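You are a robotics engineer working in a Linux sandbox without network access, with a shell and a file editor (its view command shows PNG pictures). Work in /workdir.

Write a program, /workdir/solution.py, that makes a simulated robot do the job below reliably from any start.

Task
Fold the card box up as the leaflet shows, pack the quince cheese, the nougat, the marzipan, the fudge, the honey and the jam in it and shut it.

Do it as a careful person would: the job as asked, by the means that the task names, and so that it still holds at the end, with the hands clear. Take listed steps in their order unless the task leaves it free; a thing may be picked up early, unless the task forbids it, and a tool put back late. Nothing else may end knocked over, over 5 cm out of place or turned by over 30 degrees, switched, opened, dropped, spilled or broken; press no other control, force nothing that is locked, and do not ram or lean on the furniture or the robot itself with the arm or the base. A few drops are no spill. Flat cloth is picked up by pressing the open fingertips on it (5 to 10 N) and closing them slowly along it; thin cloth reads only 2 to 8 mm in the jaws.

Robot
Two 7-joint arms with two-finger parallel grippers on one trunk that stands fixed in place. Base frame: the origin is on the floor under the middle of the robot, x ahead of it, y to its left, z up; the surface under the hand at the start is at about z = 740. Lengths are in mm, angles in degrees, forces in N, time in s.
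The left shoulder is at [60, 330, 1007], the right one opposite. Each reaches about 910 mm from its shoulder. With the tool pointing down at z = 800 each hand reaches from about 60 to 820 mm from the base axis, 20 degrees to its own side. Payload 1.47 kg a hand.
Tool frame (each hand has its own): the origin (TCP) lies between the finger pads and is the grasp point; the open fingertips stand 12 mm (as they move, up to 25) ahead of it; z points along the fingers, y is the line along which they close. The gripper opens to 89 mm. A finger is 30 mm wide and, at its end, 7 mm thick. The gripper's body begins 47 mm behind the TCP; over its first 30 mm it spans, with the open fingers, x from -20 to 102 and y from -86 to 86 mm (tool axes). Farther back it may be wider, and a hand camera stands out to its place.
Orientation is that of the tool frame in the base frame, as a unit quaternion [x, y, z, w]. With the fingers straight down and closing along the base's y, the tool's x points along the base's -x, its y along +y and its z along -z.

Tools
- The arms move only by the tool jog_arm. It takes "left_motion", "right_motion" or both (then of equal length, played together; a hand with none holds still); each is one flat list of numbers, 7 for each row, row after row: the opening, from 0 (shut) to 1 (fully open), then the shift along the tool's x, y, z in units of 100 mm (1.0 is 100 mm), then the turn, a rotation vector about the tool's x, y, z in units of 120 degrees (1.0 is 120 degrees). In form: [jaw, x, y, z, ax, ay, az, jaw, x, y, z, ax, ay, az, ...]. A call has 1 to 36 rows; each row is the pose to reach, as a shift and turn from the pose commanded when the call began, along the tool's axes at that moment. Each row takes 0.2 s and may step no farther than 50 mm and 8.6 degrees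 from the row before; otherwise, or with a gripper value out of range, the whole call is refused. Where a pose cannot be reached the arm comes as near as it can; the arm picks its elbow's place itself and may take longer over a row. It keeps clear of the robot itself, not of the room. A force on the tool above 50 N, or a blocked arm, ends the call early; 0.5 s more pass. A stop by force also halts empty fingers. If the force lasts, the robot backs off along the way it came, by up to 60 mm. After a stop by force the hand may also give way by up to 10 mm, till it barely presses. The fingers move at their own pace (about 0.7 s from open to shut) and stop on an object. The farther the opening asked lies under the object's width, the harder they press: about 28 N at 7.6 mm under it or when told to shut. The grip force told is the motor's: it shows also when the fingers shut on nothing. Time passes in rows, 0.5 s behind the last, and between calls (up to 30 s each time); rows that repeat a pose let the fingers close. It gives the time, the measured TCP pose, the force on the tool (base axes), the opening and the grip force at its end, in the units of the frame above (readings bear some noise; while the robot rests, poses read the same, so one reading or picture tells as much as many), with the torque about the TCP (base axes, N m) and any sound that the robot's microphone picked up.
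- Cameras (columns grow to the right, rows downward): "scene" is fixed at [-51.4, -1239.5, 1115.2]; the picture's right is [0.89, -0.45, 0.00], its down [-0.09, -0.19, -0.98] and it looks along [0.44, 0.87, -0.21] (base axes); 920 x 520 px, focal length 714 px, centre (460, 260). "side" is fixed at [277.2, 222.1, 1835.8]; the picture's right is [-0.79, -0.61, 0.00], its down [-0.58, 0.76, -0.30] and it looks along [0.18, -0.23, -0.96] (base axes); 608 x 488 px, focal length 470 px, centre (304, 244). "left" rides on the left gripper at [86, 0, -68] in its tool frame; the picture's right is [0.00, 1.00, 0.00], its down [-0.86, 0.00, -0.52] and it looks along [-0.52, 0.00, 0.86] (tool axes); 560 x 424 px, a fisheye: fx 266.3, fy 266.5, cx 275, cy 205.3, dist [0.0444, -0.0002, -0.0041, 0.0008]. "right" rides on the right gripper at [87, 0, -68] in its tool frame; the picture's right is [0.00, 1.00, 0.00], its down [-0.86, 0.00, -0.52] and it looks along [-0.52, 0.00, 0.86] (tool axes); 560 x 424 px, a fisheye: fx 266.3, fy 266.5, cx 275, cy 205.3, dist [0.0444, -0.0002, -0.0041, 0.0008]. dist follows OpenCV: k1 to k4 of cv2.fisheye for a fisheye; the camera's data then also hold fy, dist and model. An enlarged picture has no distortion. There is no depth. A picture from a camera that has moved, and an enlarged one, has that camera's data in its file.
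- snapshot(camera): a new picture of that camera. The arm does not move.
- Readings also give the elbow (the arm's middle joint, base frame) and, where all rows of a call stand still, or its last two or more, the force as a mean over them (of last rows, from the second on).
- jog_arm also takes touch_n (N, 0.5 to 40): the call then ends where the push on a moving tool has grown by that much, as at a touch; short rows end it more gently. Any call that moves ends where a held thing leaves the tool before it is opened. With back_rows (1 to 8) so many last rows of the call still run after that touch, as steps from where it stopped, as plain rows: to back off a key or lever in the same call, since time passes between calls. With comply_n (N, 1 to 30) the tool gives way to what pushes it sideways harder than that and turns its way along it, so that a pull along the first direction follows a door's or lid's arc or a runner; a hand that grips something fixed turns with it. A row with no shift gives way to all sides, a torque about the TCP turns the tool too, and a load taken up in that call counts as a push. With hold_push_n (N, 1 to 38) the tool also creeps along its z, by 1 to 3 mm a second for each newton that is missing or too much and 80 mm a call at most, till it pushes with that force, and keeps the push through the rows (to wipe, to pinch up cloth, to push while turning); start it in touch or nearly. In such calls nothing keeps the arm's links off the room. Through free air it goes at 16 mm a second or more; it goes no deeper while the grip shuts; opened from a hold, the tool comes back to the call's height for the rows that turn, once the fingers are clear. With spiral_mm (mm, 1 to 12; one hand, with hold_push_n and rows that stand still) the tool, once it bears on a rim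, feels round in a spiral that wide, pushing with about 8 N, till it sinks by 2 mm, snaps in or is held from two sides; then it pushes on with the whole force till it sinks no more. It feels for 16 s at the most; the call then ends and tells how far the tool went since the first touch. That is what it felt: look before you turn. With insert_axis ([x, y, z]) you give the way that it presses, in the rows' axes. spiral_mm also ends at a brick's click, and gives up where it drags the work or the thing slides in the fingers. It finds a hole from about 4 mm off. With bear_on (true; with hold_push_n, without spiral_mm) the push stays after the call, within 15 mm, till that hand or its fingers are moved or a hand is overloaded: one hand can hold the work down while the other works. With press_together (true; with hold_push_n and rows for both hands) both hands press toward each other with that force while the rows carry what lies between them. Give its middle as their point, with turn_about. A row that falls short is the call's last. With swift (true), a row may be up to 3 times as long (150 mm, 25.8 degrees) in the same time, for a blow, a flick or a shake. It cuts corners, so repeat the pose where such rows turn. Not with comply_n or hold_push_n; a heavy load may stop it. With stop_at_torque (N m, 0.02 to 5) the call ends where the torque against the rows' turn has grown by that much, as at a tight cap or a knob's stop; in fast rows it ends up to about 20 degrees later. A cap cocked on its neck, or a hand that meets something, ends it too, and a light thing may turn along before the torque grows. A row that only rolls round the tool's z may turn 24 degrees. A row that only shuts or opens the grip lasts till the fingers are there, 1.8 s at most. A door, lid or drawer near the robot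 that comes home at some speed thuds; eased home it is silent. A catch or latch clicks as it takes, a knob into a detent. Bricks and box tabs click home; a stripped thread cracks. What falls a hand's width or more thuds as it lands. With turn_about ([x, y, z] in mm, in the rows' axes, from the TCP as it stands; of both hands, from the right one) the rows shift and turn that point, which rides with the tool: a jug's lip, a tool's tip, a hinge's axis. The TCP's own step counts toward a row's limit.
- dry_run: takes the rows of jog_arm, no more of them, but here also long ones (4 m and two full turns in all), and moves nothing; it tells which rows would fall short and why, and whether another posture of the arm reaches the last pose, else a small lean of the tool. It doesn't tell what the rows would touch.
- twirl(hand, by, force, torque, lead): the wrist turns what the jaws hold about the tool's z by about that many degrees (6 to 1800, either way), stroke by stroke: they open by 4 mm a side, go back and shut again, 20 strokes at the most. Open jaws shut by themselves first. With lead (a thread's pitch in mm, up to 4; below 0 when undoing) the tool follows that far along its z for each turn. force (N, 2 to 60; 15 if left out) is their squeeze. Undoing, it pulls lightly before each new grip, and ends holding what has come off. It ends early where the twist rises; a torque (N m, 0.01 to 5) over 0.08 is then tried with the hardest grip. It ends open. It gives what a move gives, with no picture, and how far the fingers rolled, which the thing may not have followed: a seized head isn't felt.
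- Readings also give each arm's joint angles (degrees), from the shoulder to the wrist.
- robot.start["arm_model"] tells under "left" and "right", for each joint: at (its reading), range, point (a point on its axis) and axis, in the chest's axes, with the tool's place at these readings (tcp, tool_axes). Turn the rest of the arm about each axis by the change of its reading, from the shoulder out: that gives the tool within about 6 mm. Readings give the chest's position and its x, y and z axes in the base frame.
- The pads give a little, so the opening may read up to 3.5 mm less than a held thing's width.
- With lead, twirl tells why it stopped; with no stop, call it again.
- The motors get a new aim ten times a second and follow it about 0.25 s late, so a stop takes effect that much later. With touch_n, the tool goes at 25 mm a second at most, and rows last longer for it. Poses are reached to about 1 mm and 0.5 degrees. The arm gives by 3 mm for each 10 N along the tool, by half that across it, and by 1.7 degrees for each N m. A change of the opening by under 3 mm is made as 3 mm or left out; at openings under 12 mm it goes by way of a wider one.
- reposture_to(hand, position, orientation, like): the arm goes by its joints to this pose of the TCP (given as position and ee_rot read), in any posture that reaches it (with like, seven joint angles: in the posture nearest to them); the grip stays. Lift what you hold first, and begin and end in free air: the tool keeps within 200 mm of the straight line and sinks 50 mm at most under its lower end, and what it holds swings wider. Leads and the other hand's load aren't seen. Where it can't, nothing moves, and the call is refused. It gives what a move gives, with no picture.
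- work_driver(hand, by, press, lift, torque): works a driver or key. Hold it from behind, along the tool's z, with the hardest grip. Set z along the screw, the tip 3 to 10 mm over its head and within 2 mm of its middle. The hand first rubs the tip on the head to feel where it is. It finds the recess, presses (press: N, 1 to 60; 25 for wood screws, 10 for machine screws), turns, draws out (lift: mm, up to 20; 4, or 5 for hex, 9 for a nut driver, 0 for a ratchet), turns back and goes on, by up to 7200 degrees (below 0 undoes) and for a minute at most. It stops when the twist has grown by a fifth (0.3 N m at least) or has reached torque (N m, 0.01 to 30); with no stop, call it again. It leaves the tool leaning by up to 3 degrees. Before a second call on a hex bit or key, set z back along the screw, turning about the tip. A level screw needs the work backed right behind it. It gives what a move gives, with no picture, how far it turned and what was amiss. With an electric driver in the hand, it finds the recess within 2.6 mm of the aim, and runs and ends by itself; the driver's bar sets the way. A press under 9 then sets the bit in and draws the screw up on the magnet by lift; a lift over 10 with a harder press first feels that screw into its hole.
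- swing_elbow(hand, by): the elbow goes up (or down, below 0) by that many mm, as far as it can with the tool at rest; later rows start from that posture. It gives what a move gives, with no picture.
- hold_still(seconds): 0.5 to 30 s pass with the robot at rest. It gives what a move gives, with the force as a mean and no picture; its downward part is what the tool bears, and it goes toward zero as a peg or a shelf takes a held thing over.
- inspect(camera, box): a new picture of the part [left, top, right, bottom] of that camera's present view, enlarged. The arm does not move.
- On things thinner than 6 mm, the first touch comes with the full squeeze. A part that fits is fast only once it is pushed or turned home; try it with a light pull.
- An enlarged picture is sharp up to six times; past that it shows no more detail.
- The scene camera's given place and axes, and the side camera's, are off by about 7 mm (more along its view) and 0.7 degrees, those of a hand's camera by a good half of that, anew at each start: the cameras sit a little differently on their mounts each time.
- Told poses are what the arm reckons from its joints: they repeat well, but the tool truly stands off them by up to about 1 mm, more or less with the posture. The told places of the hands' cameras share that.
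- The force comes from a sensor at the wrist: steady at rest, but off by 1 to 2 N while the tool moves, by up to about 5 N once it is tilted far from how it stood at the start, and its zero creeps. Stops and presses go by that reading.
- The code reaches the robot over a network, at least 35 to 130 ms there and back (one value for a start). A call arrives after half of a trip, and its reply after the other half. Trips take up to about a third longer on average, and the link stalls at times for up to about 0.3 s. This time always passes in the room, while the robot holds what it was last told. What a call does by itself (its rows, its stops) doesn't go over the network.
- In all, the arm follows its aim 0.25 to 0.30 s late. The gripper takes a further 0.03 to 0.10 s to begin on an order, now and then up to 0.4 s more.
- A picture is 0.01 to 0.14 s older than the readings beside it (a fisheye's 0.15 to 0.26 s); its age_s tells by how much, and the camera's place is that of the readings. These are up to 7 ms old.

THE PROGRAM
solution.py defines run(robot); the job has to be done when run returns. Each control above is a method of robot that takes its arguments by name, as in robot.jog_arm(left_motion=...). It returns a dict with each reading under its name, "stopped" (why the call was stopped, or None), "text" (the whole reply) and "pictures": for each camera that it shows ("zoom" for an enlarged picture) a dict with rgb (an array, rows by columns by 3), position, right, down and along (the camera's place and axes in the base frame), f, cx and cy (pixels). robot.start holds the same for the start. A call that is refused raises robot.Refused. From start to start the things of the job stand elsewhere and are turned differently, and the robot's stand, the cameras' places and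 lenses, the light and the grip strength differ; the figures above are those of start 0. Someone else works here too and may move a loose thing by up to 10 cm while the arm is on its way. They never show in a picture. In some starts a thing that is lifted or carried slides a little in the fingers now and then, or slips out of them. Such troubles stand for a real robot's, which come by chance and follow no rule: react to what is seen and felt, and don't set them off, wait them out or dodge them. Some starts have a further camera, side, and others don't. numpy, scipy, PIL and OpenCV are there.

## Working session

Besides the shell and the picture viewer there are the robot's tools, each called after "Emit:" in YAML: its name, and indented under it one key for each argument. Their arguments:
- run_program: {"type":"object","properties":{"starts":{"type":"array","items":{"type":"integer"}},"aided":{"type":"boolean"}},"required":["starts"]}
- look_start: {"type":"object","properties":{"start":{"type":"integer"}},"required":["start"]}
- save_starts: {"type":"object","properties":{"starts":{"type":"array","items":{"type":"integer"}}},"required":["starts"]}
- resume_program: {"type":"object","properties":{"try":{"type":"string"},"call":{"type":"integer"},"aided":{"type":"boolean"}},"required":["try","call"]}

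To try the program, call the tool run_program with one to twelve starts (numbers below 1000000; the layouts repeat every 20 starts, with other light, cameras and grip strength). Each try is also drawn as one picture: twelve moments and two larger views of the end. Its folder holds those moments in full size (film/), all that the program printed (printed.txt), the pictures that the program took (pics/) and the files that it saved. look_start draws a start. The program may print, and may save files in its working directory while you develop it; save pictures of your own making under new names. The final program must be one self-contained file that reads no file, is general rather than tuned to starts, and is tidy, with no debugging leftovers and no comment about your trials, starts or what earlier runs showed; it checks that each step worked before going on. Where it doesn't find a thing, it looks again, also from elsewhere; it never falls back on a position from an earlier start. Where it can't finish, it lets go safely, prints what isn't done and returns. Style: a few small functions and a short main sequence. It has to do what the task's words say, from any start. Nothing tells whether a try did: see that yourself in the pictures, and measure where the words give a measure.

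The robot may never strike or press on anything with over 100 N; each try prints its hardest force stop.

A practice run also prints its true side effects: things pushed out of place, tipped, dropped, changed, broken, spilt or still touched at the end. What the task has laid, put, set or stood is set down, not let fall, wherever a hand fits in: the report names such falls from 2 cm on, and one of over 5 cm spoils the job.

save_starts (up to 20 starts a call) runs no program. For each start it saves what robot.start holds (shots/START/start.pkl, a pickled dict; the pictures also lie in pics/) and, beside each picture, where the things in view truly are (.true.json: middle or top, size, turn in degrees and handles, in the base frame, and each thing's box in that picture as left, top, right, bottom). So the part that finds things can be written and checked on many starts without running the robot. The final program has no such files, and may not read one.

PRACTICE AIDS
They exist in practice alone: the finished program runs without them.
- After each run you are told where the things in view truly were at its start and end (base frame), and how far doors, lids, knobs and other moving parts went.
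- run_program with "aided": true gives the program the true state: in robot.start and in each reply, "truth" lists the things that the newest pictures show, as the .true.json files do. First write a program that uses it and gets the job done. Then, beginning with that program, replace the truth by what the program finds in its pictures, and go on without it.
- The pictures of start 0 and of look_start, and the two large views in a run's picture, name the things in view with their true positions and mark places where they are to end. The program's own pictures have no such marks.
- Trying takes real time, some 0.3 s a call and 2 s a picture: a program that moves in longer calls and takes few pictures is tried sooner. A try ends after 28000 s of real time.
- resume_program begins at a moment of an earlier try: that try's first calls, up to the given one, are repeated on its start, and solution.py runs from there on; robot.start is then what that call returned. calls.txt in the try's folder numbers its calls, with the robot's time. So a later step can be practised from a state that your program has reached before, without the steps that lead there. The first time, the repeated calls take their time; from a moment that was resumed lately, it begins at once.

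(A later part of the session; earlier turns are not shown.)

```bash
cd /workdir; cat src/b_vision.py
```

```text
# ---------------------------------------------------------------- the card

def card_panels():
    """Each panel's parent, a point of its crease, the way it extends from there, and its flat outline."""
    def both_sides(*half):
        return list(half) + [(-u, v) for u, v in reversed(half)]

    panels = {
        'base': (None, (0, 0), V, both_sides((106.5, -91.5), (106.5, 91.5))),
        'front': ('base', (0, -91.5), -V, both_sides((106.5, -91.5), (106.5, -142.6))),
        'rim': ('front', (0, -142.6), -V, both_sides((104, -142.6), (104, -149.6))),
        'inner': ('rim', (0, -149.6), -V,
                  both_sides((104, -149.6), (101, -198), (76, -198), (76, -201), (42, -201), (42, -198))),
        'back': ('base', (0, 91.5), V, both_sides((106.5, 91.5), (106.5, 142.5))),
        'lid': ('back', (0, 142.5), V, both_sides((102, 142.5), (102, 315.5))),
        'flap': ('lid', (0, 315.5), V, both_sides((97.5, 315.5), (85.5, 359))),
    }
    ear = [(109, 88), (155.6, 88), (155.6, 127), (145.5, 147), (109, 147)]
    wing = [(102, 149.5), (117, 155.5), (133, 174), (144.5, 197), (144.5, 293), (102, 309)]
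    for s in (1, -1):
        panels['side', s] = ('base', (s * 106.5, 0), s * U,
                             [(s * 106.5, -88), (s * 157.6, -88), (s * 157.6, 88), (s * 106.5, 88)])
        panels['wing', s] = ('lid', (s * 102, 0), s * U, [(s * u, v) for u, v in wing])
        for e in (1, -1):
            panels['ear', s, e] = (('side', s), (0, e * 88), e * V, [(s * u, e * v) for u, v in ear])
    return panels


def along_edges(outline, step=5):
    """Points round an outline, and the direction of the edge at each."""
    corners = np.array(outline, float)
    points, directions = [], []
    for a, b in zip(corners, np.roll(corners, -1, axis=0)):
        count = int(np.ceil(np.linalg.norm(b - a) / step))
        points += [a + (b - a) * k / count for k in range(count)]
        directions += [(b - a) / np.linalg.norm(b - a)] * count
    return np.pad(points, ((0, 0), (0, 1))), np.pad(directions, ((0, 0), (0, 1)))


PANELS = card_panels()
EDGES = {name: along_edges(panel[3]) for name, panel in PANELS.items()}
CARD = 3.0


def card_faces(box, slide=0.0):
    """The outlines of all panels' faces in the base frame; `slide` moves each point along its edge."""
    placed, faces = {None: (np.eye(3), np.zeros(3))}, []
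    for name, (parent, crease, out, _) in PANELS.items():
        crease = vec(*crease, CARD / 2)
        fold = turned(np.cross(out, Z) * box.folds.get(name, 0))
        axes, shift = placed[parent]
        axes, shift = placed[name] = axes @ fold, shift + axes @ (crease - fold @ crease)
        points, directions = EDGES[name]
        faces += [(points + slide * directions + Z * z) @ axes.T + shift for z in (0, CARD)]
    return [box.at(face) for face in faces]


# ---------------------------------------------------------------- seeing

@dataclass
class Camera:
    """How a hand camera truly sits (shift and turn in its own axes) and how it sees the table's colour."""
    mount: np.ndarray = field(default_factory=lambda: np.zeros(6))
    table_tint: np.ndarray = None


class Picture:
    def __init__(self, data, camera):
        self.data, self.camera = data, camera
        smooth = cv2.GaussianBlur(data['rgb'].astype(np.float32), (0, 0), 0.7) + 2
        red, green, blue = np.log(smooth).transpose(2, 0, 1)
        tint = np.dstack([red - blue, 2 * green - red - blue, np.log(smooth.mean(axis=2))])
        if camera.table_tint is None:
            camera.table_tint = np.median(tint[(tint[..., 0] < -0.02) & (tint[..., 2] > 3.9)], axis=0)
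        self.warm, self.green, self.light = (tint - camera.table_tint).transpose(2, 0, 1)
        self.lit = self.light > -1.1
        self.table = self.lit & (self.warm < 0.15) & (abs(self.green) < 0.15)
        self.card = self.lit & (self.warm > 0.45)

    def pixels(self, points, mount=None):
        mount = self.camera.mount if mount is None else mount
        data = self.data
        axes = np.column_stack([data['right'], data['down'], data['along']])
        x, y, z = np.moveaxis(((points - data['position']) @ axes - mount[:3]) @ turned(mount[3:]), -1, 0)
        radius = np.hypot(x, y) + 1e-9
        angle = np.arctan2(radius, z)
        scale = angle * np.polyval([*data['dist'][::-1], 1], angle ** 2) / radius
        return np.stack([data['cx'] + data['f'] * x * scale, data['cy'] + data['fy'] * y * scale], axis=-1)

    def covered(self, faces, zoom=1):
        """The part of the picture that these outlines fill."""
        mask = np.zeros(np.multiply(self.lit.shape, zoom), np.uint8)
        for face in faces:
            corners = ((self.pixels(face) + 0.5) * zoom - 0.5) * 16
            cv2.fillPoly(mask, [corners.round().astype(np.int32)], 1, shift=4)
        return mask


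def sample(image, pixels, outside=0):
    pixels = pixels.astype(np.float32)
    return cv2.remap(image.astype(np.float32), pixels[..., 0], pixels[..., 1], cv2.INTER_LINEAR, borderValue=outside)


def card_edges(picture, box, reach):
    """Where card meets table near the box's expected outline: point numbers, pixels, normals, number sought."""
    faces = card_faces(box)
    mask = picture.covered(faces, zoom=4)
    spots = picture.pixels(np.vstack(faces))
    normals = (picture.pixels(np.vstack(card_faces(box, 1.0))) - spots) @ [[0, 1], [-1, 0]]
    normals /= np.linalg.norm(normals, axis=1, keepdims=True) + 1e-9

    def across(steps):
        return spots[:, None] + normals[:, None] * np.asarray(steps)[:, None]

    normals[sample(mask, across([2]) * 4 + 1.5)[:, 0] > 0.5] *= -1
    inside = sample(mask, across([-4, -1, 0.6, 2, 5]) * 4 + 1.5, 0.5)
    on_outline = (abs(inside - [1, 1, 0, 0, 0]) < 0.4).all(axis=1)
    steps = np.arange(-reach - 3, reach + 4.0)
    warm = sample(np.where(picture.lit, picture.warm, np.nan), across(steps), np.nan)
    before, after = warm[:, 3:-4], warm[:, 4:-3]
    crossing = (warm[:, :-7] > 0.45) & (before >= 0.33) & (after < 0.33) & (warm[:, 7:] < 0.15)
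    nearest = np.where(crossing, abs(steps[3:-4] + 0.5), np.inf).argmin(axis=1)
    found = np.flatnonzero(on_outline & crossing.any(axis=1))
    before, after = before[found, nearest[found]], after[found, nearest[found]]
    offsets = steps[3:-4][nearest[found]] + (before - 0.33) / (before - after)
    sought = (on_outline & np.isfinite(warm).all(axis=1)).sum()
    return found, spots[found] + normals[found] * offsets[:, None], normals[found], sought


def fit_card(pictures, box, loose=(), cameras=(), reaches=(14, 6, 3, 2)):
    """Fits the box's place, the creases named in `loose` and the mounts of `cameras` to the card's outline.

    Returns the box and the share of its outline that was seen there.
    """
    def unpack(x):
        folds = {name: box.folds.get(name, 0) + turn for name, turn in zip(loose, x[3:])}
        mounts = dict(zip(map(id, cameras), x[3 + len(loose):].reshape(-1, 6)))
        return replace(box, origin=box.origin + [x[0], x[1], 0], yaw=box.yaw + x[2]).folded(folds), mounts

    def misfit(x):
        guess, mounts = unpack(x)
        points = np.vstack(card_faces(guess))
        errors = [((picture.pixels(points[found], mounts.get(id(picture.camera))) - spots) * normals).sum(axis=1)
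                  for picture, (found, spots, normals, _) in zip(pictures, edges)]
        return np.concatenate([*errors, x / spread])

    spread = np.array([30, 30, 10] + [10] * len(loose) + [2, 2, 2, 0.2, 0.2, 0.2] * len(cameras))
    x = np.concatenate([np.zeros(3 + len(loose)), *[camera.mount for camera in cameras]])
    for reach in reaches:
        edges = [card_edges(picture, unpack(x)[0], reach) for picture in pictures]
        x = least_squares(misfit, x, loss='soft_l1', f_scale=reach / 6, x_scale=spread, max_nfev=12).x
        for camera in cameras:
            camera.mount = unpack(x)[1][id(camera)]
    return unpack(x)[0], sum(len(edge[0]) for edge in edges) / (sum(edge[3] for edge in edges) + 20)


def grid(centre, span, step):
    """A level square of points; rows run along x, columns along y."""
    steps = np.arange(-round(span / step), round(span / step) + 1) * step
    return centre + np.stack(np.meshgrid(steps, steps, [0.0], indexing='ij'), axis=-1)[:, :, 0]


def stencil(mask, ring):
    """Weights that add up to 1 on the mask and to -1 on a ring round it."""
    inside = (mask > 0.5).astype(np.float32)
    outside = cv2.dilate(inside, cv2.getStructuringElement(cv2.MORPH_ELLIPSE, (2 * ring + 1,) * 2)) - inside
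    return inside / (inside.sum() + 1), outside / (outside.sum() + 1)


def best_shift(scores, step):
    place = np.unravel_index(scores.argmax(), scores.shape)
    return scores.max(), vec(*(np.array(place) - len(scores) // 2) * step, 0)


def search_card(pictures, box, span, turn):
    """The box's rough place, within `span` mm and `turn` degrees of where it was expected."""
    near, wide = grid(box.origin, 420, 6), grid(box.origin, 420 + span, 6)
    views = [(picture, picture.pixels(near), sample(1.0 * picture.card - picture.table, picture.pixels(wide)))
             for picture in pictures]
    guesses = []
    for yaw in box.yaw + np.arange(-turn, turn + 1, 4):
        faces, scores = card_faces(replace(box, yaw=yaw)), 0
        for picture, pixels, seen in views:
            inside, ring = stencil(sample(picture.covered(faces), pixels), 4)
            scores = scores + cv2.matchTemplate(seen, inside - ring, cv2.TM_CCORR)
        guesses.append((*best_shift(scores, 6), yaw))
    _, shift, yaw = max(guesses, key=lambda guess: guess[0])
    return replace(box, origin=box.origin + shift, yaw=yaw)


def likeliest_fold(pictures, box, crease, angles):
    """The angle of that crease at which the box covers most card and least table."""
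    def agreement(angle):
        faces = card_faces(box.folded({crease: angle}))
        return sum(((1.0 * picture.card - picture.table) * picture.covered(faces)).sum() for picture in pictures)

    return max(angles, key=agreement)


# ---------------------------------------------------------------- the sweets

BLOCK, BAR, TIN = (56, 44, 20), (72, 30, 18), (48, 48, 22)
# Size; tint against the table's (warmest, least green, most green); place in the box.
SWEETS = {
    'quince cheese': (BLOCK, (1.33, -0.14, 0.08), (0, 38)),
    'nougat': (BAR, (0.35, -0.02, 0.02), (-60, 35)),
    'marzipan': (BAR, (0.40, -0.08, 0.62), (60, 35)),
    'fudge': (BLOCK, (1.25, -0.05, 0.67), (-58, -38)),
    'honey': (TIN, (0.80, 0.00, 0.30), (7, -36)),
    'jam': (TIN, (0.34, -1.34, -0.03), (66, -36)),
}


def footprint(size):
    if size == TIN:
        return np.array([(*cos_sin(angle), 0) for angle in range(0, 360, 15)]) * size[0] / 2
    return along_edges(np.array([(1, 1), (1, -1), (-1, -1), (-1, 1)]) * size[:2] / 2, 8)[0]


def foreground(picture, box):
    """1 where neither table nor the box's card shows, -1 where one of them does, 0 where it is too dark to tell."""
    on_box = cv2.dilate(picture.covered(card_faces(box)), np.ones((7, 7))) > 0
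    card = on_box & (abs(picture.warm - 0.7) < 0.24) & (abs(picture.green - 0.06) < 0.13)
    thing = (picture.lit | (picture.green < -0.6)) & ~picture.table & ~card
    thing = cv2.morphologyEx(thing.astype(np.uint8), cv2.MORPH_OPEN, np.ones((3, 3)))
    for outline in cv2.findContours(thing, cv2.RETR_LIST, cv2.CHAIN_APPROX_SIMPLE)[0]:
        if cv2.contourArea(outline) < 6000:
            cv2.fillPoly(thing, [outline], 1)
    return np.where(thing, 1.0, np.where(picture.lit, -1.0, 0.0))


def match_shape(picture, things, spot, size):
    """Fits a sweet of this size that stands near `spot`: how well it fits, its frame and its tint."""
    step, top = 1.25, spot + Z * size[2]
    seen = sample(things, picture.pixels(grid(top, 80, step)))
    eye = picture.data['position'] - top
    half, fits = round(60 / step), []
    for yaw in [0] if size == TIN else range(0, 180, 4):
        upper = Frame(np.zeros(3), yaw).at(footprint(size))
        lower = eye + (upper - Z * size[2] - eye) * eye[2] / (eye[2] + size[2])
        hull = cv2.convexHull(((np.vstack([upper, lower])[:, 1::-1] / step + half) * 16).astype(np.int32))
        inside, ring = stencil(cv2.fillConvexPoly(np.zeros((2 * half + 1,) * 2), hull, 1, shift=4), 5)
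        scores = cv2.matchTemplate(seen, (inside - ring) / 2, cv2.TM_CCORR)
        fits.append((*best_shift(scores, step), yaw, inside > 0))
    score, shift, yaw, inside = max(fits, key=lambda fit: fit[0])
    pixels = picture.pixels(grid(top + shift, 60, step))
    warm, green = sample(picture.warm, pixels)[inside], sample(picture.green, pixels)[inside]
    return score, Frame(spot + shift, yaw), vec(np.percentile(warm, 85), *np.percentile(green, [15, 85]))


def in_box(box, point):
    u, v, _ = box.local(point)
    return 'front' in box.folds and abs(u) < 105 and abs(v) < 88


def spot_sweets(picture, box):
    """The sweets that lie below the camera: for each name, how well it matches and its frame."""
    things, eye = foreground(picture, box), picture.data['position']
    below = vec(*eye[:2], box.origin[2])
    points = grid(below + Z * 15, 1.1 * (eye - below)[2], 2)
    depth = 2 * cv2.distanceTransform((sample(things, picture.pixels(points)) > 0.5).astype(np.uint8), cv2.DIST_L2, 5)
    depth = cv2.GaussianBlur(depth, (0, 0), 3)
    peaks = (depth == cv2.dilate(depth, np.ones((15, 15)))) & (depth > 7) & (depth < 32)
    found = {}
    for spot in points[peaks]:
        spot = vec(*spot[:2], below[2] + CARD * in_box(box, spot))
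        fits = {size: match_shape(picture, things, spot, size) for size in (BLOCK, BAR, TIN)}
        scores = {name: fits[size][0] - 0.4 * np.linalg.norm(fits[size][2] - tint)
                  for name, (size, tint, _) in SWEETS.items()}
        name = max(scores, key=scores.get)
        if scores[name] > max(0.55, found.get(name, [0])[0]):
            found[name] = scores[name], fits[SWEETS[name][0]][1]
    return found
```

```bash
cd /workdir; cat dev/steps.py
```

```text
def V(*a): return np.array(a,float)
def rise(A,h,z=130):
    c=A.cmd[h]; return Pose([*A.aim[h].p[:2],TABLE+z],c.R,c.w)
def park(A,B,h,yaw=0,w=0):
    e=1 if h=='left' else -1
    A.go(**{h:[rise(A,h),B.pose((0,e*250,130),yaw,w=w)]},tag='park')
def hold(A,B,h,at,lean,f=30,yaw=0):
    P=lambda z,push=(0,0,0): B.pose((*at,z),yaw,lean,push=push)
    A.go(**{h:[P(100),P(14)]},tag='to hold'); A.go(**{h:[P(5.5),P(5.5,(0,0,-18))]},speed=40,tag='touch')
    m=A.measured(h); keep=lambda side: Pose(m.p,A.cmd[h].R,0,B.R@(V(0,0,-f)+side))
    A.go(**{h:keep(0)},tag='hold')
    return keep
def edge_lift(A,B,h,g,keep,hinge,out,L,yaw,N,W=60,lift=4,top=75,start=100,fade=(1,.75,.5,.25),lag=(0,2,6)):
    P=lambda a,z,push=(0,0,0): B.pose(hinge+out*a+Z*z,yaw,out*5,W,out,push)
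    A.go(**{h:[P(L+9+(start<50)*12,start),P(L+9,8)]},tag='to edge')
    A.go(**{h:[P(L+9,0,-2*Z),P(L,0,-2*Z),P(L,0,-2*Z-N*out)],g:[keep(0),keep(0),keep(out*N*.6)]},speed=40,tag='load')
    f=B.R.T@A.force(h); e=B.R.T@(A.measured(h).p-P(L,0).p); da=e@out
    way=[];kp=[]
    for th in (0,6,12,19,26,33,40,47,54,62,75):
        if th>top: break
        c,s=cs(th); n=N*np.interp(th,[12,28,45,75],fade); l=lift*min(1,th/12)
        push=-n*(out*c+Z*s)+l*(Z*c-out*s)
        way.append(P(L*c+da,L*s-np.interp(th,[45,62,75],lag),push)); kp.append(keep(-out*(push@out)*.6))
    A.go(**{h:way,g:kp},speed=60,tag='lift')
def fold_side(A,s):
    B=true_frame(A); out=V(s,0,0); hinge=V(s*106.5,-10,0)
    keep=hold(A,B,'left',(-s*66,35),(-s*12,20))
    edge_lift(A,B,'right','left',keep,hinge,out,51.5,-90,18)
    B=true_frame(A)
    def P(th,r,le,f=6):
        c,sn=cs(th); n=Z*c-out*sn
        return B.pose(hinge+Z*1.5+r*(out*c+Z*sn)-1.5*n,-90,out*le,60,out,f*n)
    A.go(right=[P(90,38,8),P(110,38,14),P(131,40,20)],left=keep(out*3),speed=60,tag='over')
    A.go(right=[P(140,42,16,14),P(147,42,14,14)],left=keep(out*5),speed=40,tag='over2')
    A.wait(2); A.go(right=P(147,42,14,9),tag='ease'); A.wait(5)
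    A.go(right=[P(130,42,14,5),P(105,40,12,3),P(75,45,8,0)],left=keep(0),speed=80,tag='back')
    park(A,B,'right',-90,60); A.go(left=rise(A,'left'),tag='free')
def fold_ear(A,B,h,s,e,end=148):
    """s: side (+-u), e: end (+-v)"""
    def Q(th,r,z=7):
        c,sn=cs(th); d=V(-s*sn,e*c,0); n=V(-s*c,-e*sn,0); k=max(th,0)
        return B.pose(V(s*106.5,e*88,z)+r*d-16.5*n,e*(90-s*(90-k)),-8*n,0)
    P=lambda u,v,w,z=20: B.pose((s*u,e*(v+15),z),e*90,(0,0),w,(-s,0,0))
    A.go(**{h:[Q(-35,46,90),Q(-35,46)]})
    A.go(**{h:[Q(-10,46),Q(15,46),Q(35,44)]},speed=80,tag='ear30')
    A.go(**{h:[Q(60,36),Q(80,28,9),P(82,90,10,14),P(84,90,25,18),P(84,90,38),P(86,80,38),P(86,78,26)]},speed=80,tag='ear90')
    A.go(**{h:[P(88,88-18.5*np.tan(np.radians(end-90)),23)]},speed=80,tag='earend')
    A.go(**{h:[P(86,88,25)]},speed=80,tag='earback')
    A.go(**{h:[P(86,112,25),P(86,112,25)]},speed=60,tag='earoff')
    A.go(**{h:P(86,112,25,90)},tag='earfree')
def front(A,B,keep):
    out=V(0,-1,0); hinge=V(0,-91.5,0); knee=V(0,-143.5,0); W=86
    edge_lift(A,B,'right','left',keep,knee,out,53.5,0,20,W=W,fade=(1,.45,.2,0),lag=(0,1,4))
    B=true_frame(A)
    def P(th,r,le,f=5):
        c,sn=cs(th); n=Z*c-out*sn
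        return B.pose(knee+Z*1.5+r*(out*c+Z*sn)-1.5*n,0,out*le,W,out,f*n)
    A.go(right=[P(90,38,8)],left=keep(out*3),speed=60,tag='knee90')
    A.go(right=[P(110,38,14),P(128,40,20)],speed=60,tag='over')
    A.wait(4)
    A.go(right=[P(100,40,12,3),P(65,45,8,0)],left=keep(0),speed=80,tag='back')
    edge_lift(A,B,'right','left',keep,hinge,out,55,0,18,W=W,start=30,top=62)
    B=true_frame(A)
    roll(A,B)
def roll(A,B):
    out=V(0,-1,0); hinge=V(0,-91.5,0); W=86
    PA=lambda a,z,w=W,le=5,push=(0,0): B.pose(hinge-out*a+Z*z,0,out*le,w,out,(0,*push))
    def S(a,aB,zB,le,push=(3,0)): return PA(a,zB-(aB-a)*np.tan(np.radians(le)),(aB-a)/cs(le)[0],le,push)
    A.go(right=[PA(-15,46,W,12,(5,1)),PA(-5,44,W,20,(5,0))],speed=60,tag='up')
    A.go(right=[PA(-5,44,W,le,(4,0)) for le in (32,45,58)],speed=60,tag='lean')
    A.go(right=[PA(-5,44,w,58,(4,0)) for w in (76,68,68)],speed=60,tag='close'); A.zoom('close',B.P(0,-90,40))
    A.go(right=[S(-5,34,82,44)],speed=40,tag='150')
    A.go(right=[S(-5,36,70,33,(3,-2))],speed=40,tag='165')
    A.go(right=[S(-5,35,60,24,(2,-4))],speed=40,tag='180'); A.zoom('flat',B.P(0,-90,40))
    A.go(right=[S(-4,32,50,14,(2,-5))],speed=40,tag='195')
    A.go(right=[S(-3,25,38,4,(2,-5))],speed=40,tag='220'); A.zoom('down',B.P(0,-90,40))
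    A.go(right=[S(-2,16,26,0,(1,-3))],speed=40,tag='250'); A.zoom('down',B.P(0,-90,40))
    PC=lambda a,z,w,le=0: B.pose(hinge-out*a+Z*z,0,out*le,w)
    A.go(right=[PC(3.5,18,0)]*4,speed=30,tag='pinch'); A.zoom('pinch',B.P(0,-90,40))
    A.go(right=[PC(3.5,18,30)]*3,speed=30,tag='open')
    A.go(right=rise(A,'right'),tag='free'); A.go(left=rise(A,'left'),tag='free'); A.zoom('done',B.P(0,-90,40))
def fold_flap(A,B,keep,hinge,out,L,yaw,N,end,wait,W=60,le=25):
    edge_lift(A,B,'left','right',keep,hinge,out,L,yaw,N,W=W)
    B=true_frame(A)
    def P(th,le,f=5,r=L-11):
        c,sn=cs(th); n=Z*c-out*sn
        return B.pose(hinge+Z*1.5+r*(out*c+Z*sn)-1.5*n,yaw,out*le,W,out,f*n)
    A.go(left=[P(90,15)]+[P(t,le,7) for t in (110,130,145) if t<end]+[P(end,le,8)],right=keep(out*3),speed=60,tag='over')
    A.wait(wait)
    A.go(left=[P(t,le,2) for t in (140,120,100,80) if t<end]+[P(end*.45,12,0)],right=keep(0),speed=80,tag='back')
    A.go(left=rise(A,'left'),tag='free')
def clamp(A,B,f=15):
    P=lambda z,w,push=(0,0,0): B.pose((0,-88,z),0,(0,0),w,push=push)
    A.go(right=[P(100,36),P(18,36)],tag='to clamp')
    A.go(right=[P(18,0)]*4,tag='clamp')
    A.go(right=P(18,0,(0,0,-f)),tag='clamp2')
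def unclamp(A,B):
    P=lambda z,w,push=(0,0,0): B.pose((0,-88,z),0,(0,0),w,push=push)
    A.go(right=[P(18,0),P(18,36),P(18,36),P(18,36),P(100,36)],tag='unclamp')
def overbend(A,B,h,hinge,out,L,yaw,th0,end,wait):
    def P(th,f=3,z=0):
        c,sn=cs(th); n=Z*c-out*sn
        return B.pose(hinge+Z*(1.5+z)+(L-8)*(out*c+Z*sn)-1.5*n+out*15,yaw,out*8,0,push=f*n)
    A.go(**{h:[P(th0,0,70),P(th0,0)]},tag='to over')
    A.go(**{h:[P(t) for t in np.arange(th0+20,end-10,20)]+[P(end,6)]},speed=60,tag='over')
    A.wait(wait)
    A.go(**{h:[P(t,0) for t in np.arange(end-20,70,-20)]+[P(70,0),P(70,0,70)]},speed=100,tag='back')
def E(a): return V(0,*cs(a))
def raise_lid(A,B):
    H=V(0,91.5,1.5)
    def G(th,w,up=16,pull=0): return B.pose(H+224*E(th)+up*E(th+97),180,(0,-th-7),w,push=pull*E(th)+pull*.4*E(th+90))
    A.go(left=[G(0,30,80),G(0,30)],tag='to flap'); A.go(left=[G(0,0)]*4,tag='pinch')
    A.go(left=[G(t,0,pull=3) for t in np.linspace(0,47,7)[1:]],speed=120,tag='lid47'); A.wait(3)
    A.go(left=[G(t,0) for t in (38,30,22,14)]+[G(14,40)]*3+[G(14,40,55)],speed=150,tag='lid14')
    def T(p,le=45): return B.pose(p,180,(0,le),86,V(0,1,0))
    A.go(left=[T(V(0,360,100),10),T(V(0,350,40)),T(V(0,335,14)),T(V(0,298,14))],tag='under')
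    A.go(left=[T(H+207*E(t)) for t in (14,24,34,44)],speed=120,tag='b44')
    A.go(left=[T(H+205*E(t),50) for t in (54,64,74,84,94)],speed=120,tag='b94')
    A.go(left=[T(H+203*E(105),50)],speed=80,tag='b105'); A.zoom('up',B.P(0,50,120),450)
    A.wait(7)
    A.go(left=[T(H+205*E(t),50) for t in (95,85,75,65,55)]+[T(H+290*E(50),50)],speed=150,tag='back')
    A.go(left=[B.pose((0,360,200),180,(0,10),60)],tag='off')
def turn_box(A,B,to):
    way=[Frame(B.c+(to.c-B.c)*k,B.yaw+(to.yaw-B.yaw)*k) for k in np.linspace(0,1,7)[1:]]
    A.go(right=[b.pose((0,-88,18),0,(0,0),0) for b in way],speed=80,turn=30,tag='turn')
ITEMS={'quince cheese':('left',44,0,(0,38)),'nougat':('left',30,90,(-58,37)),'marzipan':('left',30,90,(58,37)),
       'honey':('right',48,None,(-58,-36)),'jam':('right',48,None,(58,-36)),'fudge':('right',44,0,(0,-28))}
def pack(A,B,name):
    h,w,off,at=ITEMS[name]; t=A.truth[name]; e=1 if h=='left' else -1; c=t['centre']
    j1=np.degrees(np.arctan2(330-e*c[1],c[0]-60))
    yaw=e*max(0,25-j1) if off is None else e*((e*(t['yaw']+off)-(25-j1))%180+25-j1)
    F=Frame(c,0); P=lambda z,w: F.pose((0,0,z),yaw,w=w)
    A.posture(h,P(110,w+25),yaw)
    A.go(**{h:[P(40,w+25),P(9,w+25)]},tag='down')
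    A.go(**{h:[P(9,w-4)]*4},tag='grip')
    A.go(**{h:P(75,w-4)},tag='lift'); A.wait(.5)
    Q=lambda z,w: B.pose((*at,z),90,w=w)
    gate=B.pose((-e*250,0,75),90,w=w-4); mid=Pose((P(75,w-4).p+gate.p)/2,yawR((yaw+B.yaw+90)/2)@DOWN,w-4)
    A.go(**{h:[mid,gate,Q(75,w-4),Q(20,w-4)]},tag='carry')
    A.go(**{h:Q(11.5,w-4)},speed=40,tag='set')
    A.go(**{h:[Q(11.5,w+8)]*3+[Q(90,w+8),gate.moved(Z*15,w+8)]},tag='release')
def reear(A,B,h,s,e,end,wait):
    P=lambda u,v,w,z=20: B.pose((s*u,e*(v+15),z),e*90,(0,0),w,(-s,0,0))
    c,sn=cs(end); u=106.5-34*sn+1.5*c; v=88+34*c+1.5*sn
    A.go(**{h:[P(86,112,25,90),P(86,112,25)]})
    A.go(**{h:[P(86,80,25),P(88,62,23),P(u,v,111-u)]},speed=80,tag='earend'); A.wait(wait)
    A.go(**{h:[P(86,70,25),P(86,100,25),P(86,100,25,90)]},speed=80,tag='earoff')
def close_lid(A,B):
    H=V(0,91.5,1.5)
    def G(be,la,u,up=0):
        p=H+51*E(be)+125*E(be+la)+22*E(be+la+90)+Z*up
        return {h:B.pose(p+V(s*u,0,0)+15*V(s*cs(25)[0],0,-cs(25)[1]),90+90*s,(s*25,0)) for h,s in (('left',-1),('right',1))}
    def go(way,**k): A.go(**{h:[g[h] for g in way] for h in HANDS},**k)
    A.posture('left',B.pose((-220,60,230),0),270); A.posture('right',B.pose((220,60,230),180),-270)
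    go([G(38,6,140,80),G(38,6,135)],tag='beside')
    go([G(38,6,110),G(38,6,94)],speed=40,tag='squeeze'); A.zoom('squeeze',B.P(0,80,100),500)
    go([G(50,10,94),G(62,14,94)],speed=80,tag='62')
    go([G(75,18,94),G(87,22,94)],speed=80,tag='87')
    go([G(89,35,94),G(89,50,94)],speed=80,tag='l50'); A.zoom('l50',B.P(0,0,80),400)
    go([G(89,62,94),G(89,72,94)],speed=80,tag='l72'); A.zoom('l72',B.P(0,0,80),400)
    go([G(89,72,110)],speed=30,tag='let go'); go([G(89,72,150,40)],tag='off'); A.wait(3); A.zoom('off',B.P(0,0,80),400)
def finger(w,side):
    t=tipz(w); return np.array([[x,side*(w/2+y*min(13.5,7+k*.55)),t-k] for x in (-15,0,15) for y in (0,1) for k in range(0,50,1)])
VEE=np.array([(44,55,20,12,55),(70,50,20,18,42),(90,45,20,25,36),(110,45,20,32,34),(135,40,20,48,37),(160,38,15,62,42),(180,30,0,90,50)],float)
def vee(B,be,la,uB=98,gap=0,wider=0,dB=110):
    th=be+la; L,back,ro,w=[np.interp(th,VEE[:,0],c) for c in VEE.T[1:]]; w+=wider
    t=-V(cs(L)[1]*cs(back)[0],cs(L)[1]*cs(back)[1],cs(L)[0]); h=np.cross(t,Z); h/=np.linalg.norm(h)
    y=h*cs(ro)[0]+np.cross(h,t)*cs(ro)[1]; R=np.stack([np.cross(y,t),y,t],1); N=np.stack([V(1,0,0),E(th),E(th+90)])
    a,b=finger(w,1)@(N@R).T,finger(w,-1)@(N@R).T
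    k=b[:,0].argmin(); off=V(98+wider*.8-b[k,0],dB-b[k,1],0); a=a+off
    off[2]=-1.5-gap-a[a[:,0]<103.5,2].max(); off[0]+=uB-98
    p=V(0,91.5,1.5)+51*E(be)+off@N; m=np.diag([-1.,1,1])
    return {'right':Pose(B.P(*p),B.R@R,w),'left':Pose(B.P(*(m@p)),B.R@m@R@np.diag([1.,-1,1]),w)}
def close_lid(A,B):
    def go(way,**k): A.go(**{h:[g[h] for g in way] for h in HANDS},**k)
    G=lambda be,la,d,u=96,**k: vee(B,be,la,u,dB=d,**k)
    A.posture('left',B.pose((-260,120,150),150),60); A.posture('right',B.pose((260,120,150),30),-60)
    go([G(38,6,105,160,gap=8)],tag='beside'); log(A.r['left_joint angles'],A.r['right_joint angles'])
    go([G(38,6,105,120,gap=6),G(38,6,105,112,gap=2)],speed=80,tag='squeeze')
    go([G(50,8,125,112),G(62,10,142,108),G(62,10,142)],speed=80,tag='62')
    go([G(75,13,134),G(87,17,126)],speed=80,tag='87'); A.zoom('87',B.P(0,80,100),500,'side')
    go([G(88,26,119),G(88,36,113),G(88,48,110)],speed=80,tag='l48'); A.zoom('l48',B.P(0,0,80),400,'side')
    go([G(88,60,110),G(88,72,110)],speed=80,tag='l72'); A.zoom('l72',B.P(0,0,80),400,'side')
    go([G(88,72,110,wider=25)]*3,speed=30,tag='let go')
    go([G(88,80,110,wider=25)],speed=40,tag='l80'); A.zoom('l80',B.P(0,0,80),400,'side')
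    go([G(90,90,110,wider=25)],speed=40,tag='l90'); A.zoom('l90',B.P(0,0,80),400,'side')
    go([{h:q.moved(Z*d+B.R@V(d*(-1 if h=='left' else 1),0,0)) for h,q in G(90,90,110,wider=25).items()} for d in (10,120)],tag='off'); A.wait(3); A.zoom('off',B.P(0,0,80),400); A.zoom('off',B.P(0,0,80),400,'side')
```

```bash
cd /workdir; cat dev/lib2.py
```

```text
np.set_printoptions(precision=1,suppress=True,linewidth=220)
DOWN=np.diag([-1.,1,-1]); HANDS=('left','right'); TABLE=740.; Z=np.array([0,0,1.])
GIVE=np.array([.75,.92,1.27,1.37,1.97,1.31,0])*1e-6
def rv(v): return Rot.from_rotvec(v,degrees=True).as_matrix()
def cs(a): return np.cos(np.radians(a)),np.sin(np.radians(a))
def tipz(w): return 12+np.sqrt(55**2-(35.465-(88.9-w)/2)**2)-42.04
def fk(m,q):
    R=np.eye(3); t=np.zeros(3); ax=[]; pt=[]
    for a,p,d in zip(np.array(m['axis']),np.array(m['point']),np.array(q)-m['at']):
        ax.append(R@a); pt.append(R@p+t); S=rv(a*d); t=t+R@(p-S@p); R=R@S
    return R@m['tcp']+t,R@np.array(m['tool_axes']).T,np.array(ax),np.array(pt)
class Pose:
    def __init__(s,p,R,w,push=(0,0,0)): s.p,s.R,s.w,s.push=np.array(p,float),np.array(R),float(w),np.array(push,float)
    def moved(s,d=(0,0,0),w=None): return Pose(s.p+d,s.R,s.w if w is None else w)
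class Abort(Exception): pass
DATA=open('data.txt','w'); LOG=open('log.txt','w'); FULL=open('full.txt','w'); CAMS={}
def log(*a): print(*a,file=LOG,flush=True)
def fm(v,d=1): return '('+','.join(f'{x:.{d}f}' for x in v)+')'
SHORT={'left side':'Ls','right side':'Rs','left front ear':'Lfe','right front ear':'Rfe','left back ear':'Lbe','right back ear':'Rbe','front wall':'fw','wall top':'wt','inner wall':'iw','back wall':'bw','lid':'lid','lid flap':'flap','left lid wing':'Lw','right lid wing':'Rw'}
class Arms:
    def __init__(s,robot):
        s.robot=robot; s.r=robot.start; s.model=robot.start.get('arm_model') or MODEL; s.aim={h:s.measured(h) for h in HANDS}; s.cmd={h:s.aim[h].moved(s.give(h)(-s.force(h)*(np.linalg.norm(s.force(h))>3))) for h in HANDS}; s.truth={}; s.n=0; s.note(s.r)
    def measured(s,h): return Pose(s.r[h+'_position'],Rot.from_quat(s.r[h+'_ee_rot']).as_matrix(),s.r[h+'_gripper_width'])
    def force(s,h): return np.array(s.r.get(h+'_mean force',s.r[h+'_ft_force']))
    def give(s,h):
        tcp,R,ax,pt=fk(s.model[h],s.r[h+'_joint angles']); J=np.cross(ax,tcp-pt)
        return lambda F: 1e-6*J.T@J@F+F*min(.26,8.8/(np.linalg.norm(F)+1e-9))
    def note(s,r):
        s.now={t['name']:t for t in r.get('truth',[])}; s.truth.update(s.now)
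    def sync(s,h):
        m=s.measured(h); s.cmd[h]=Pose(m.p,m.R,s.cmd[h].w)
    def state(s,tag=''):
        b=s.truth.get('card box',{})
        a=' '.join(f"{SHORT[n[9:]]}={t['now']:.0f}" for n,t in sorted(s.now.items()) if 'now' in t and abs(t['now'])>1.5)
        for k,n in (('Rs','right'),('Ls','left')):
            if 'card box %s side'%n not in s.now and 'card box %s back ear'%n in s.now and abs(s.now['card box %s back ear'%n]['now'])<3:
                q=yawR(-b['yaw'])@(np.array(s.now['card box %s back ear'%n]['centre'])-b['centre']); a+=f' {k}~{np.degrees(np.arctan2(q[2],abs(q[0])-106.5)):.0f}'
        e=' '.join(f"{h[0].upper()}:"+(f"e{fm(s.measured(h).p-s.aim[h].p,0)}" if np.linalg.norm(s.measured(h).p-s.aim[h].p)>1.5 else '')+(f"F{fm(s.force(h),0)}" if np.linalg.norm(s.force(h))>1.2 else '')+f"w{s.r[h+'_gripper_width']:.0f}"+(f" D{np.linalg.norm(s.measured(h).p-s.cmd[h].p):.0f}" if np.linalg.norm(s.measured(h).p-s.cmd[h].p)>22 else '') for h in HANDS)
        snd=[l for l in s.r['text'].split('\n') if 'sound' in l or 'heard' in l or 'short' in l or 'click' in l]
        log(f"#{s.n} t{s.r['time_s']:.0f} {tag} | {fm(b.get('centre',[0])[:2],0)}y{b.get('yaw',0):.0f}{' TILT%d'%b['tilt'] if b.get('tilt') else ''} {a} | {e}",(s.r['stopped'] or '')[:60],*[x[:150] for x in snd])
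    def call(s,name,**k):
        r=getattr(s.robot,name)(**k); s.n+=1; s.note(r)
        print(f'#{s.n}',name,r['text'],file=FULL,flush=True)
        if 'left_position' in r: s.r=r
        return r
    def go(s,left=None,right=None,speed=200,turn=42,tag='',soft=False,**opt):
        ways={h:(w if isinstance(w,list) else [w]) for h,w in (('left',left),('right',right)) if w is not None}
        m=max(map(len,ways.values())); rows={h:[] for h in ways}; at={h:s.cmd[h] for h in ways}; C={h:s.give(h) for h in ways}
        for i in range(m):
            to={h:w[min(i,len(w)-1)] for h,w in ways.items()}; s.aim.update(to)
            to={h:q.moved(C[h](q.push)) for h,q in to.items()}
            n=1
            for h in ways:
                n=max(n,np.linalg.norm(to[h].p-at[h].p)/(speed*.2),np.degrees(Rot.from_matrix(at[h].R.T@to[h].R).magnitude())/(turn*.2))
            n=int(np.ceil(n-1e-6))
            for h in ways:
                a,b=at[h],to[h]; w=Rot.from_matrix(a.R.T@b.R).as_rotvec(degrees=True)
                rows[h]+=[Pose(a.p+(b.p-a.p)*k/n,a.R@rv(w*k/n),a.w+(b.w-a.w)*k/n) for k in range(1,n+1)]
            at=to
        total=len(next(iter(rows.values())))
        if type(s.robot).__name__=='Fake': s.robot.check({h:rows.get(h,[s.cmd[h]]*total) for h in HANDS},tag)
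        step=int(np.ceil(total/np.ceil(total/36)))
        for i in range(0,total,step):
            k={}
            for h in ways:
                c=s.cmd[h]
                k[h+'_motion']=[float(x) for q in rows[h][i:i+step] for x in (min(1,max(0,q.w/88.9)),*(c.R.T@(q.p-c.p)/100),*(Rot.from_matrix(c.R.T@q.R).as_rotvec(degrees=True)/120))]
            r=s.call('jog_arm',**k,**opt)
            for h in ways: s.cmd[h]=rows[h][i:i+step][-1]
            if r['stopped']:
                for h in HANDS: s.sync(h)
                break
        s.state(tag)
        if not r['stopped']:
            for h in HANDS:
                if np.linalg.norm(s.force(h))>5: print(json.dumps([h,list(s.measured(h).p-s.cmd[h].p),list(s.force(h)),s.r[h+'_wrist_torque'],s.r[h+'_joint angles'],list(s.force('left' if h=='right' else 'right'))]),file=DATA,flush=True)
        if (r['stopped'] and not soft) or 'out of reach' in r['text']: raise Abort(tag)
        return r['stopped']
    def posture(s,h,q,yaw):
        e=1 if h=='left' else -1; j1=np.degrees(np.arctan2(330-e*q.p[1],q.p[0]-60))
        s.call('reposture_to',hand=h,position=list(q.p),orientation=list(Rot.from_matrix(q.R).as_quat()),like=[j1,0,0,120,0,60,float(np.clip(-180+j1+e*yaw,-170,170))])
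        s.cmd[h]=s.aim[h]=Pose(q.p,q.R,s.cmd[h].w); s.state('posture '+fm(s.r[h+'_joint angles'],0))
    def wait(s,t,tag='wait'):
        s.call('hold_still',seconds=t); s.state(tag)
    def zoom(s,name,P,w=300,cam='scene'):
        sc=s.robot.start.get('pictures',{}).get(cam) or CAMS.get(cam) or CAMS.setdefault(cam,s.call('snapshot',camera=cam)['pictures'][cam])
        c=project(sc,P); h=w*sc['f']/np.linalg.norm(np.array(P)-sc['position'])/2; a=1.77 if cam=='scene' else 1.25
        W,H=(920,520) if cam=='scene' else (608,488)
        r=s.call('inspect',camera=cam,box=[max(0,c[0]-h),max(0,c[1]-h/a),min(W,c[0]+h),min(H,c[1]+h/a)])
        cv2.imwrite(f'z_{s.n:03d}_{name}.png',r['pictures']['zoom']['rgb'][:,:,::-1])
    def snap(s,cam,name=''):
        r=s.call('snapshot',camera=cam); p=r['pictures'][cam]
        cv2.imwrite(f'z_{s.n:03d}_{cam}_{name}.png',p['rgb'][:,:,::-1]); return p
    def angle(s,n): return s.truth['card box '+n]['now']
class Frame:
    def __init__(s,c,yaw): s.c=np.array([c[0],c[1],TABLE]); s.yaw=yaw; s.R=yawR(yaw)
    def P(s,u,v,z=0): return s.c+s.R@[u,v,z]
    def pose(s,tip,yaw=0,lean=(0,0),w=0,pad=(0,0,0),push=(0,0,0)):
        """lean: degrees that the body leans toward +u, +v; pad: the side whose finger's pad stands at tip."""
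        R=s.R@rv([-lean[1],lean[0],0])@yawR(yaw)@DOWN
        side=np.sign(R[:,1]@(s.R@pad))
        return Pose(s.P(*tip)-R@[0,side*w/2,tipz(w)],R,w,s.R@push)
def true_frame(A):
    b=A.truth['card box']; return Frame(b['centre'],b['yaw'])
MODEL={'left': {'at': [37.5, -22.04, -15.54, 122.44, -5.87, 78.86, -155.85], 'range': [[-175.0, 175.0], [-116.0, 118.0], [-175.0, 175.0], [-3.0, 181.0], [-175.0, 175.0], [-95.0, 178.0], [-175.0, 175.0]], 'point': [[60.0, 330.0, 0.0], [60.0, 330.0, 0.0], [-27.2, 396.9, 271.6], [18.5, 379.6, 290.6], [341.9, 243.0, 300.4], [341.9, 243.0, 300.4], [411.3, 211.8, 203.5]], 'axis': [[0.0, 0.0, -1.0], [0.6088, 0.7933, 0.0], [0.2977, -0.2285, -0.9269], [0.3896, 0.9155, -0.1005], [-0.8952, 0.4021, 0.1921], [0.4097, 0.9122, -0.0002], [-0.001, 0.0006, 1.0]], 'slides': [False, False, False, False, False, False, False], 'tcp': [411.5, 211.7, 53.7], 'tool_axes': [[-1.0, 0.0007, -0.001], [0.0007, 1.0, -0.0006], [0.001, -0.0006, -1.0]]}, 'right': {'at': [85.29, -23.91, -50.65, 116.48, -18.63, 79.66, -139.39], 'range': [[-175.0, 175.0], [-116.0, 118.0], [-175.0, 175.0], [-3.0, 181.0], [-175.0, 175.0], [-95.0, 178.0], [-175.0, 175.0]], 'point': [[60.0, -330.0, 0.0], [60.0, -330.0, 0.0], [50.2, -448.4, 267.9], [93.2, -421.4, 281.3], [375.1, -212.3, 292.8], [375.1, -212.3, 292.8], [433.0, -162.8, 195.9]], 'axis': [[0.0, 0.0, 1.0], [-0.9966, 0.0822, 0.0], [-0.0333, -0.404, 0.9142], [-0.5738, 0.7566, 0.3135], [0.7473, 0.6403, -0.1776], [-0.6508, 0.7593, -0.0009], [0.002, 0.0005, -1.0]], 'slides': [False, False, False, False, False, False, False], 'tcp': [433.3, -162.8, 46.1], 'tool_axes': [[-1.0, 0.0002, -0.002], [0.0002, 1.0, 0.0005], [0.002, 0.0005, -1.0]]}}

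def run(robot):
    A=Arms(robot)
    try: main(A)
    except Abort as e:
        log('ABORT',e); A.zoom('abort',true_frame(A).P(0,0,60),600)
```

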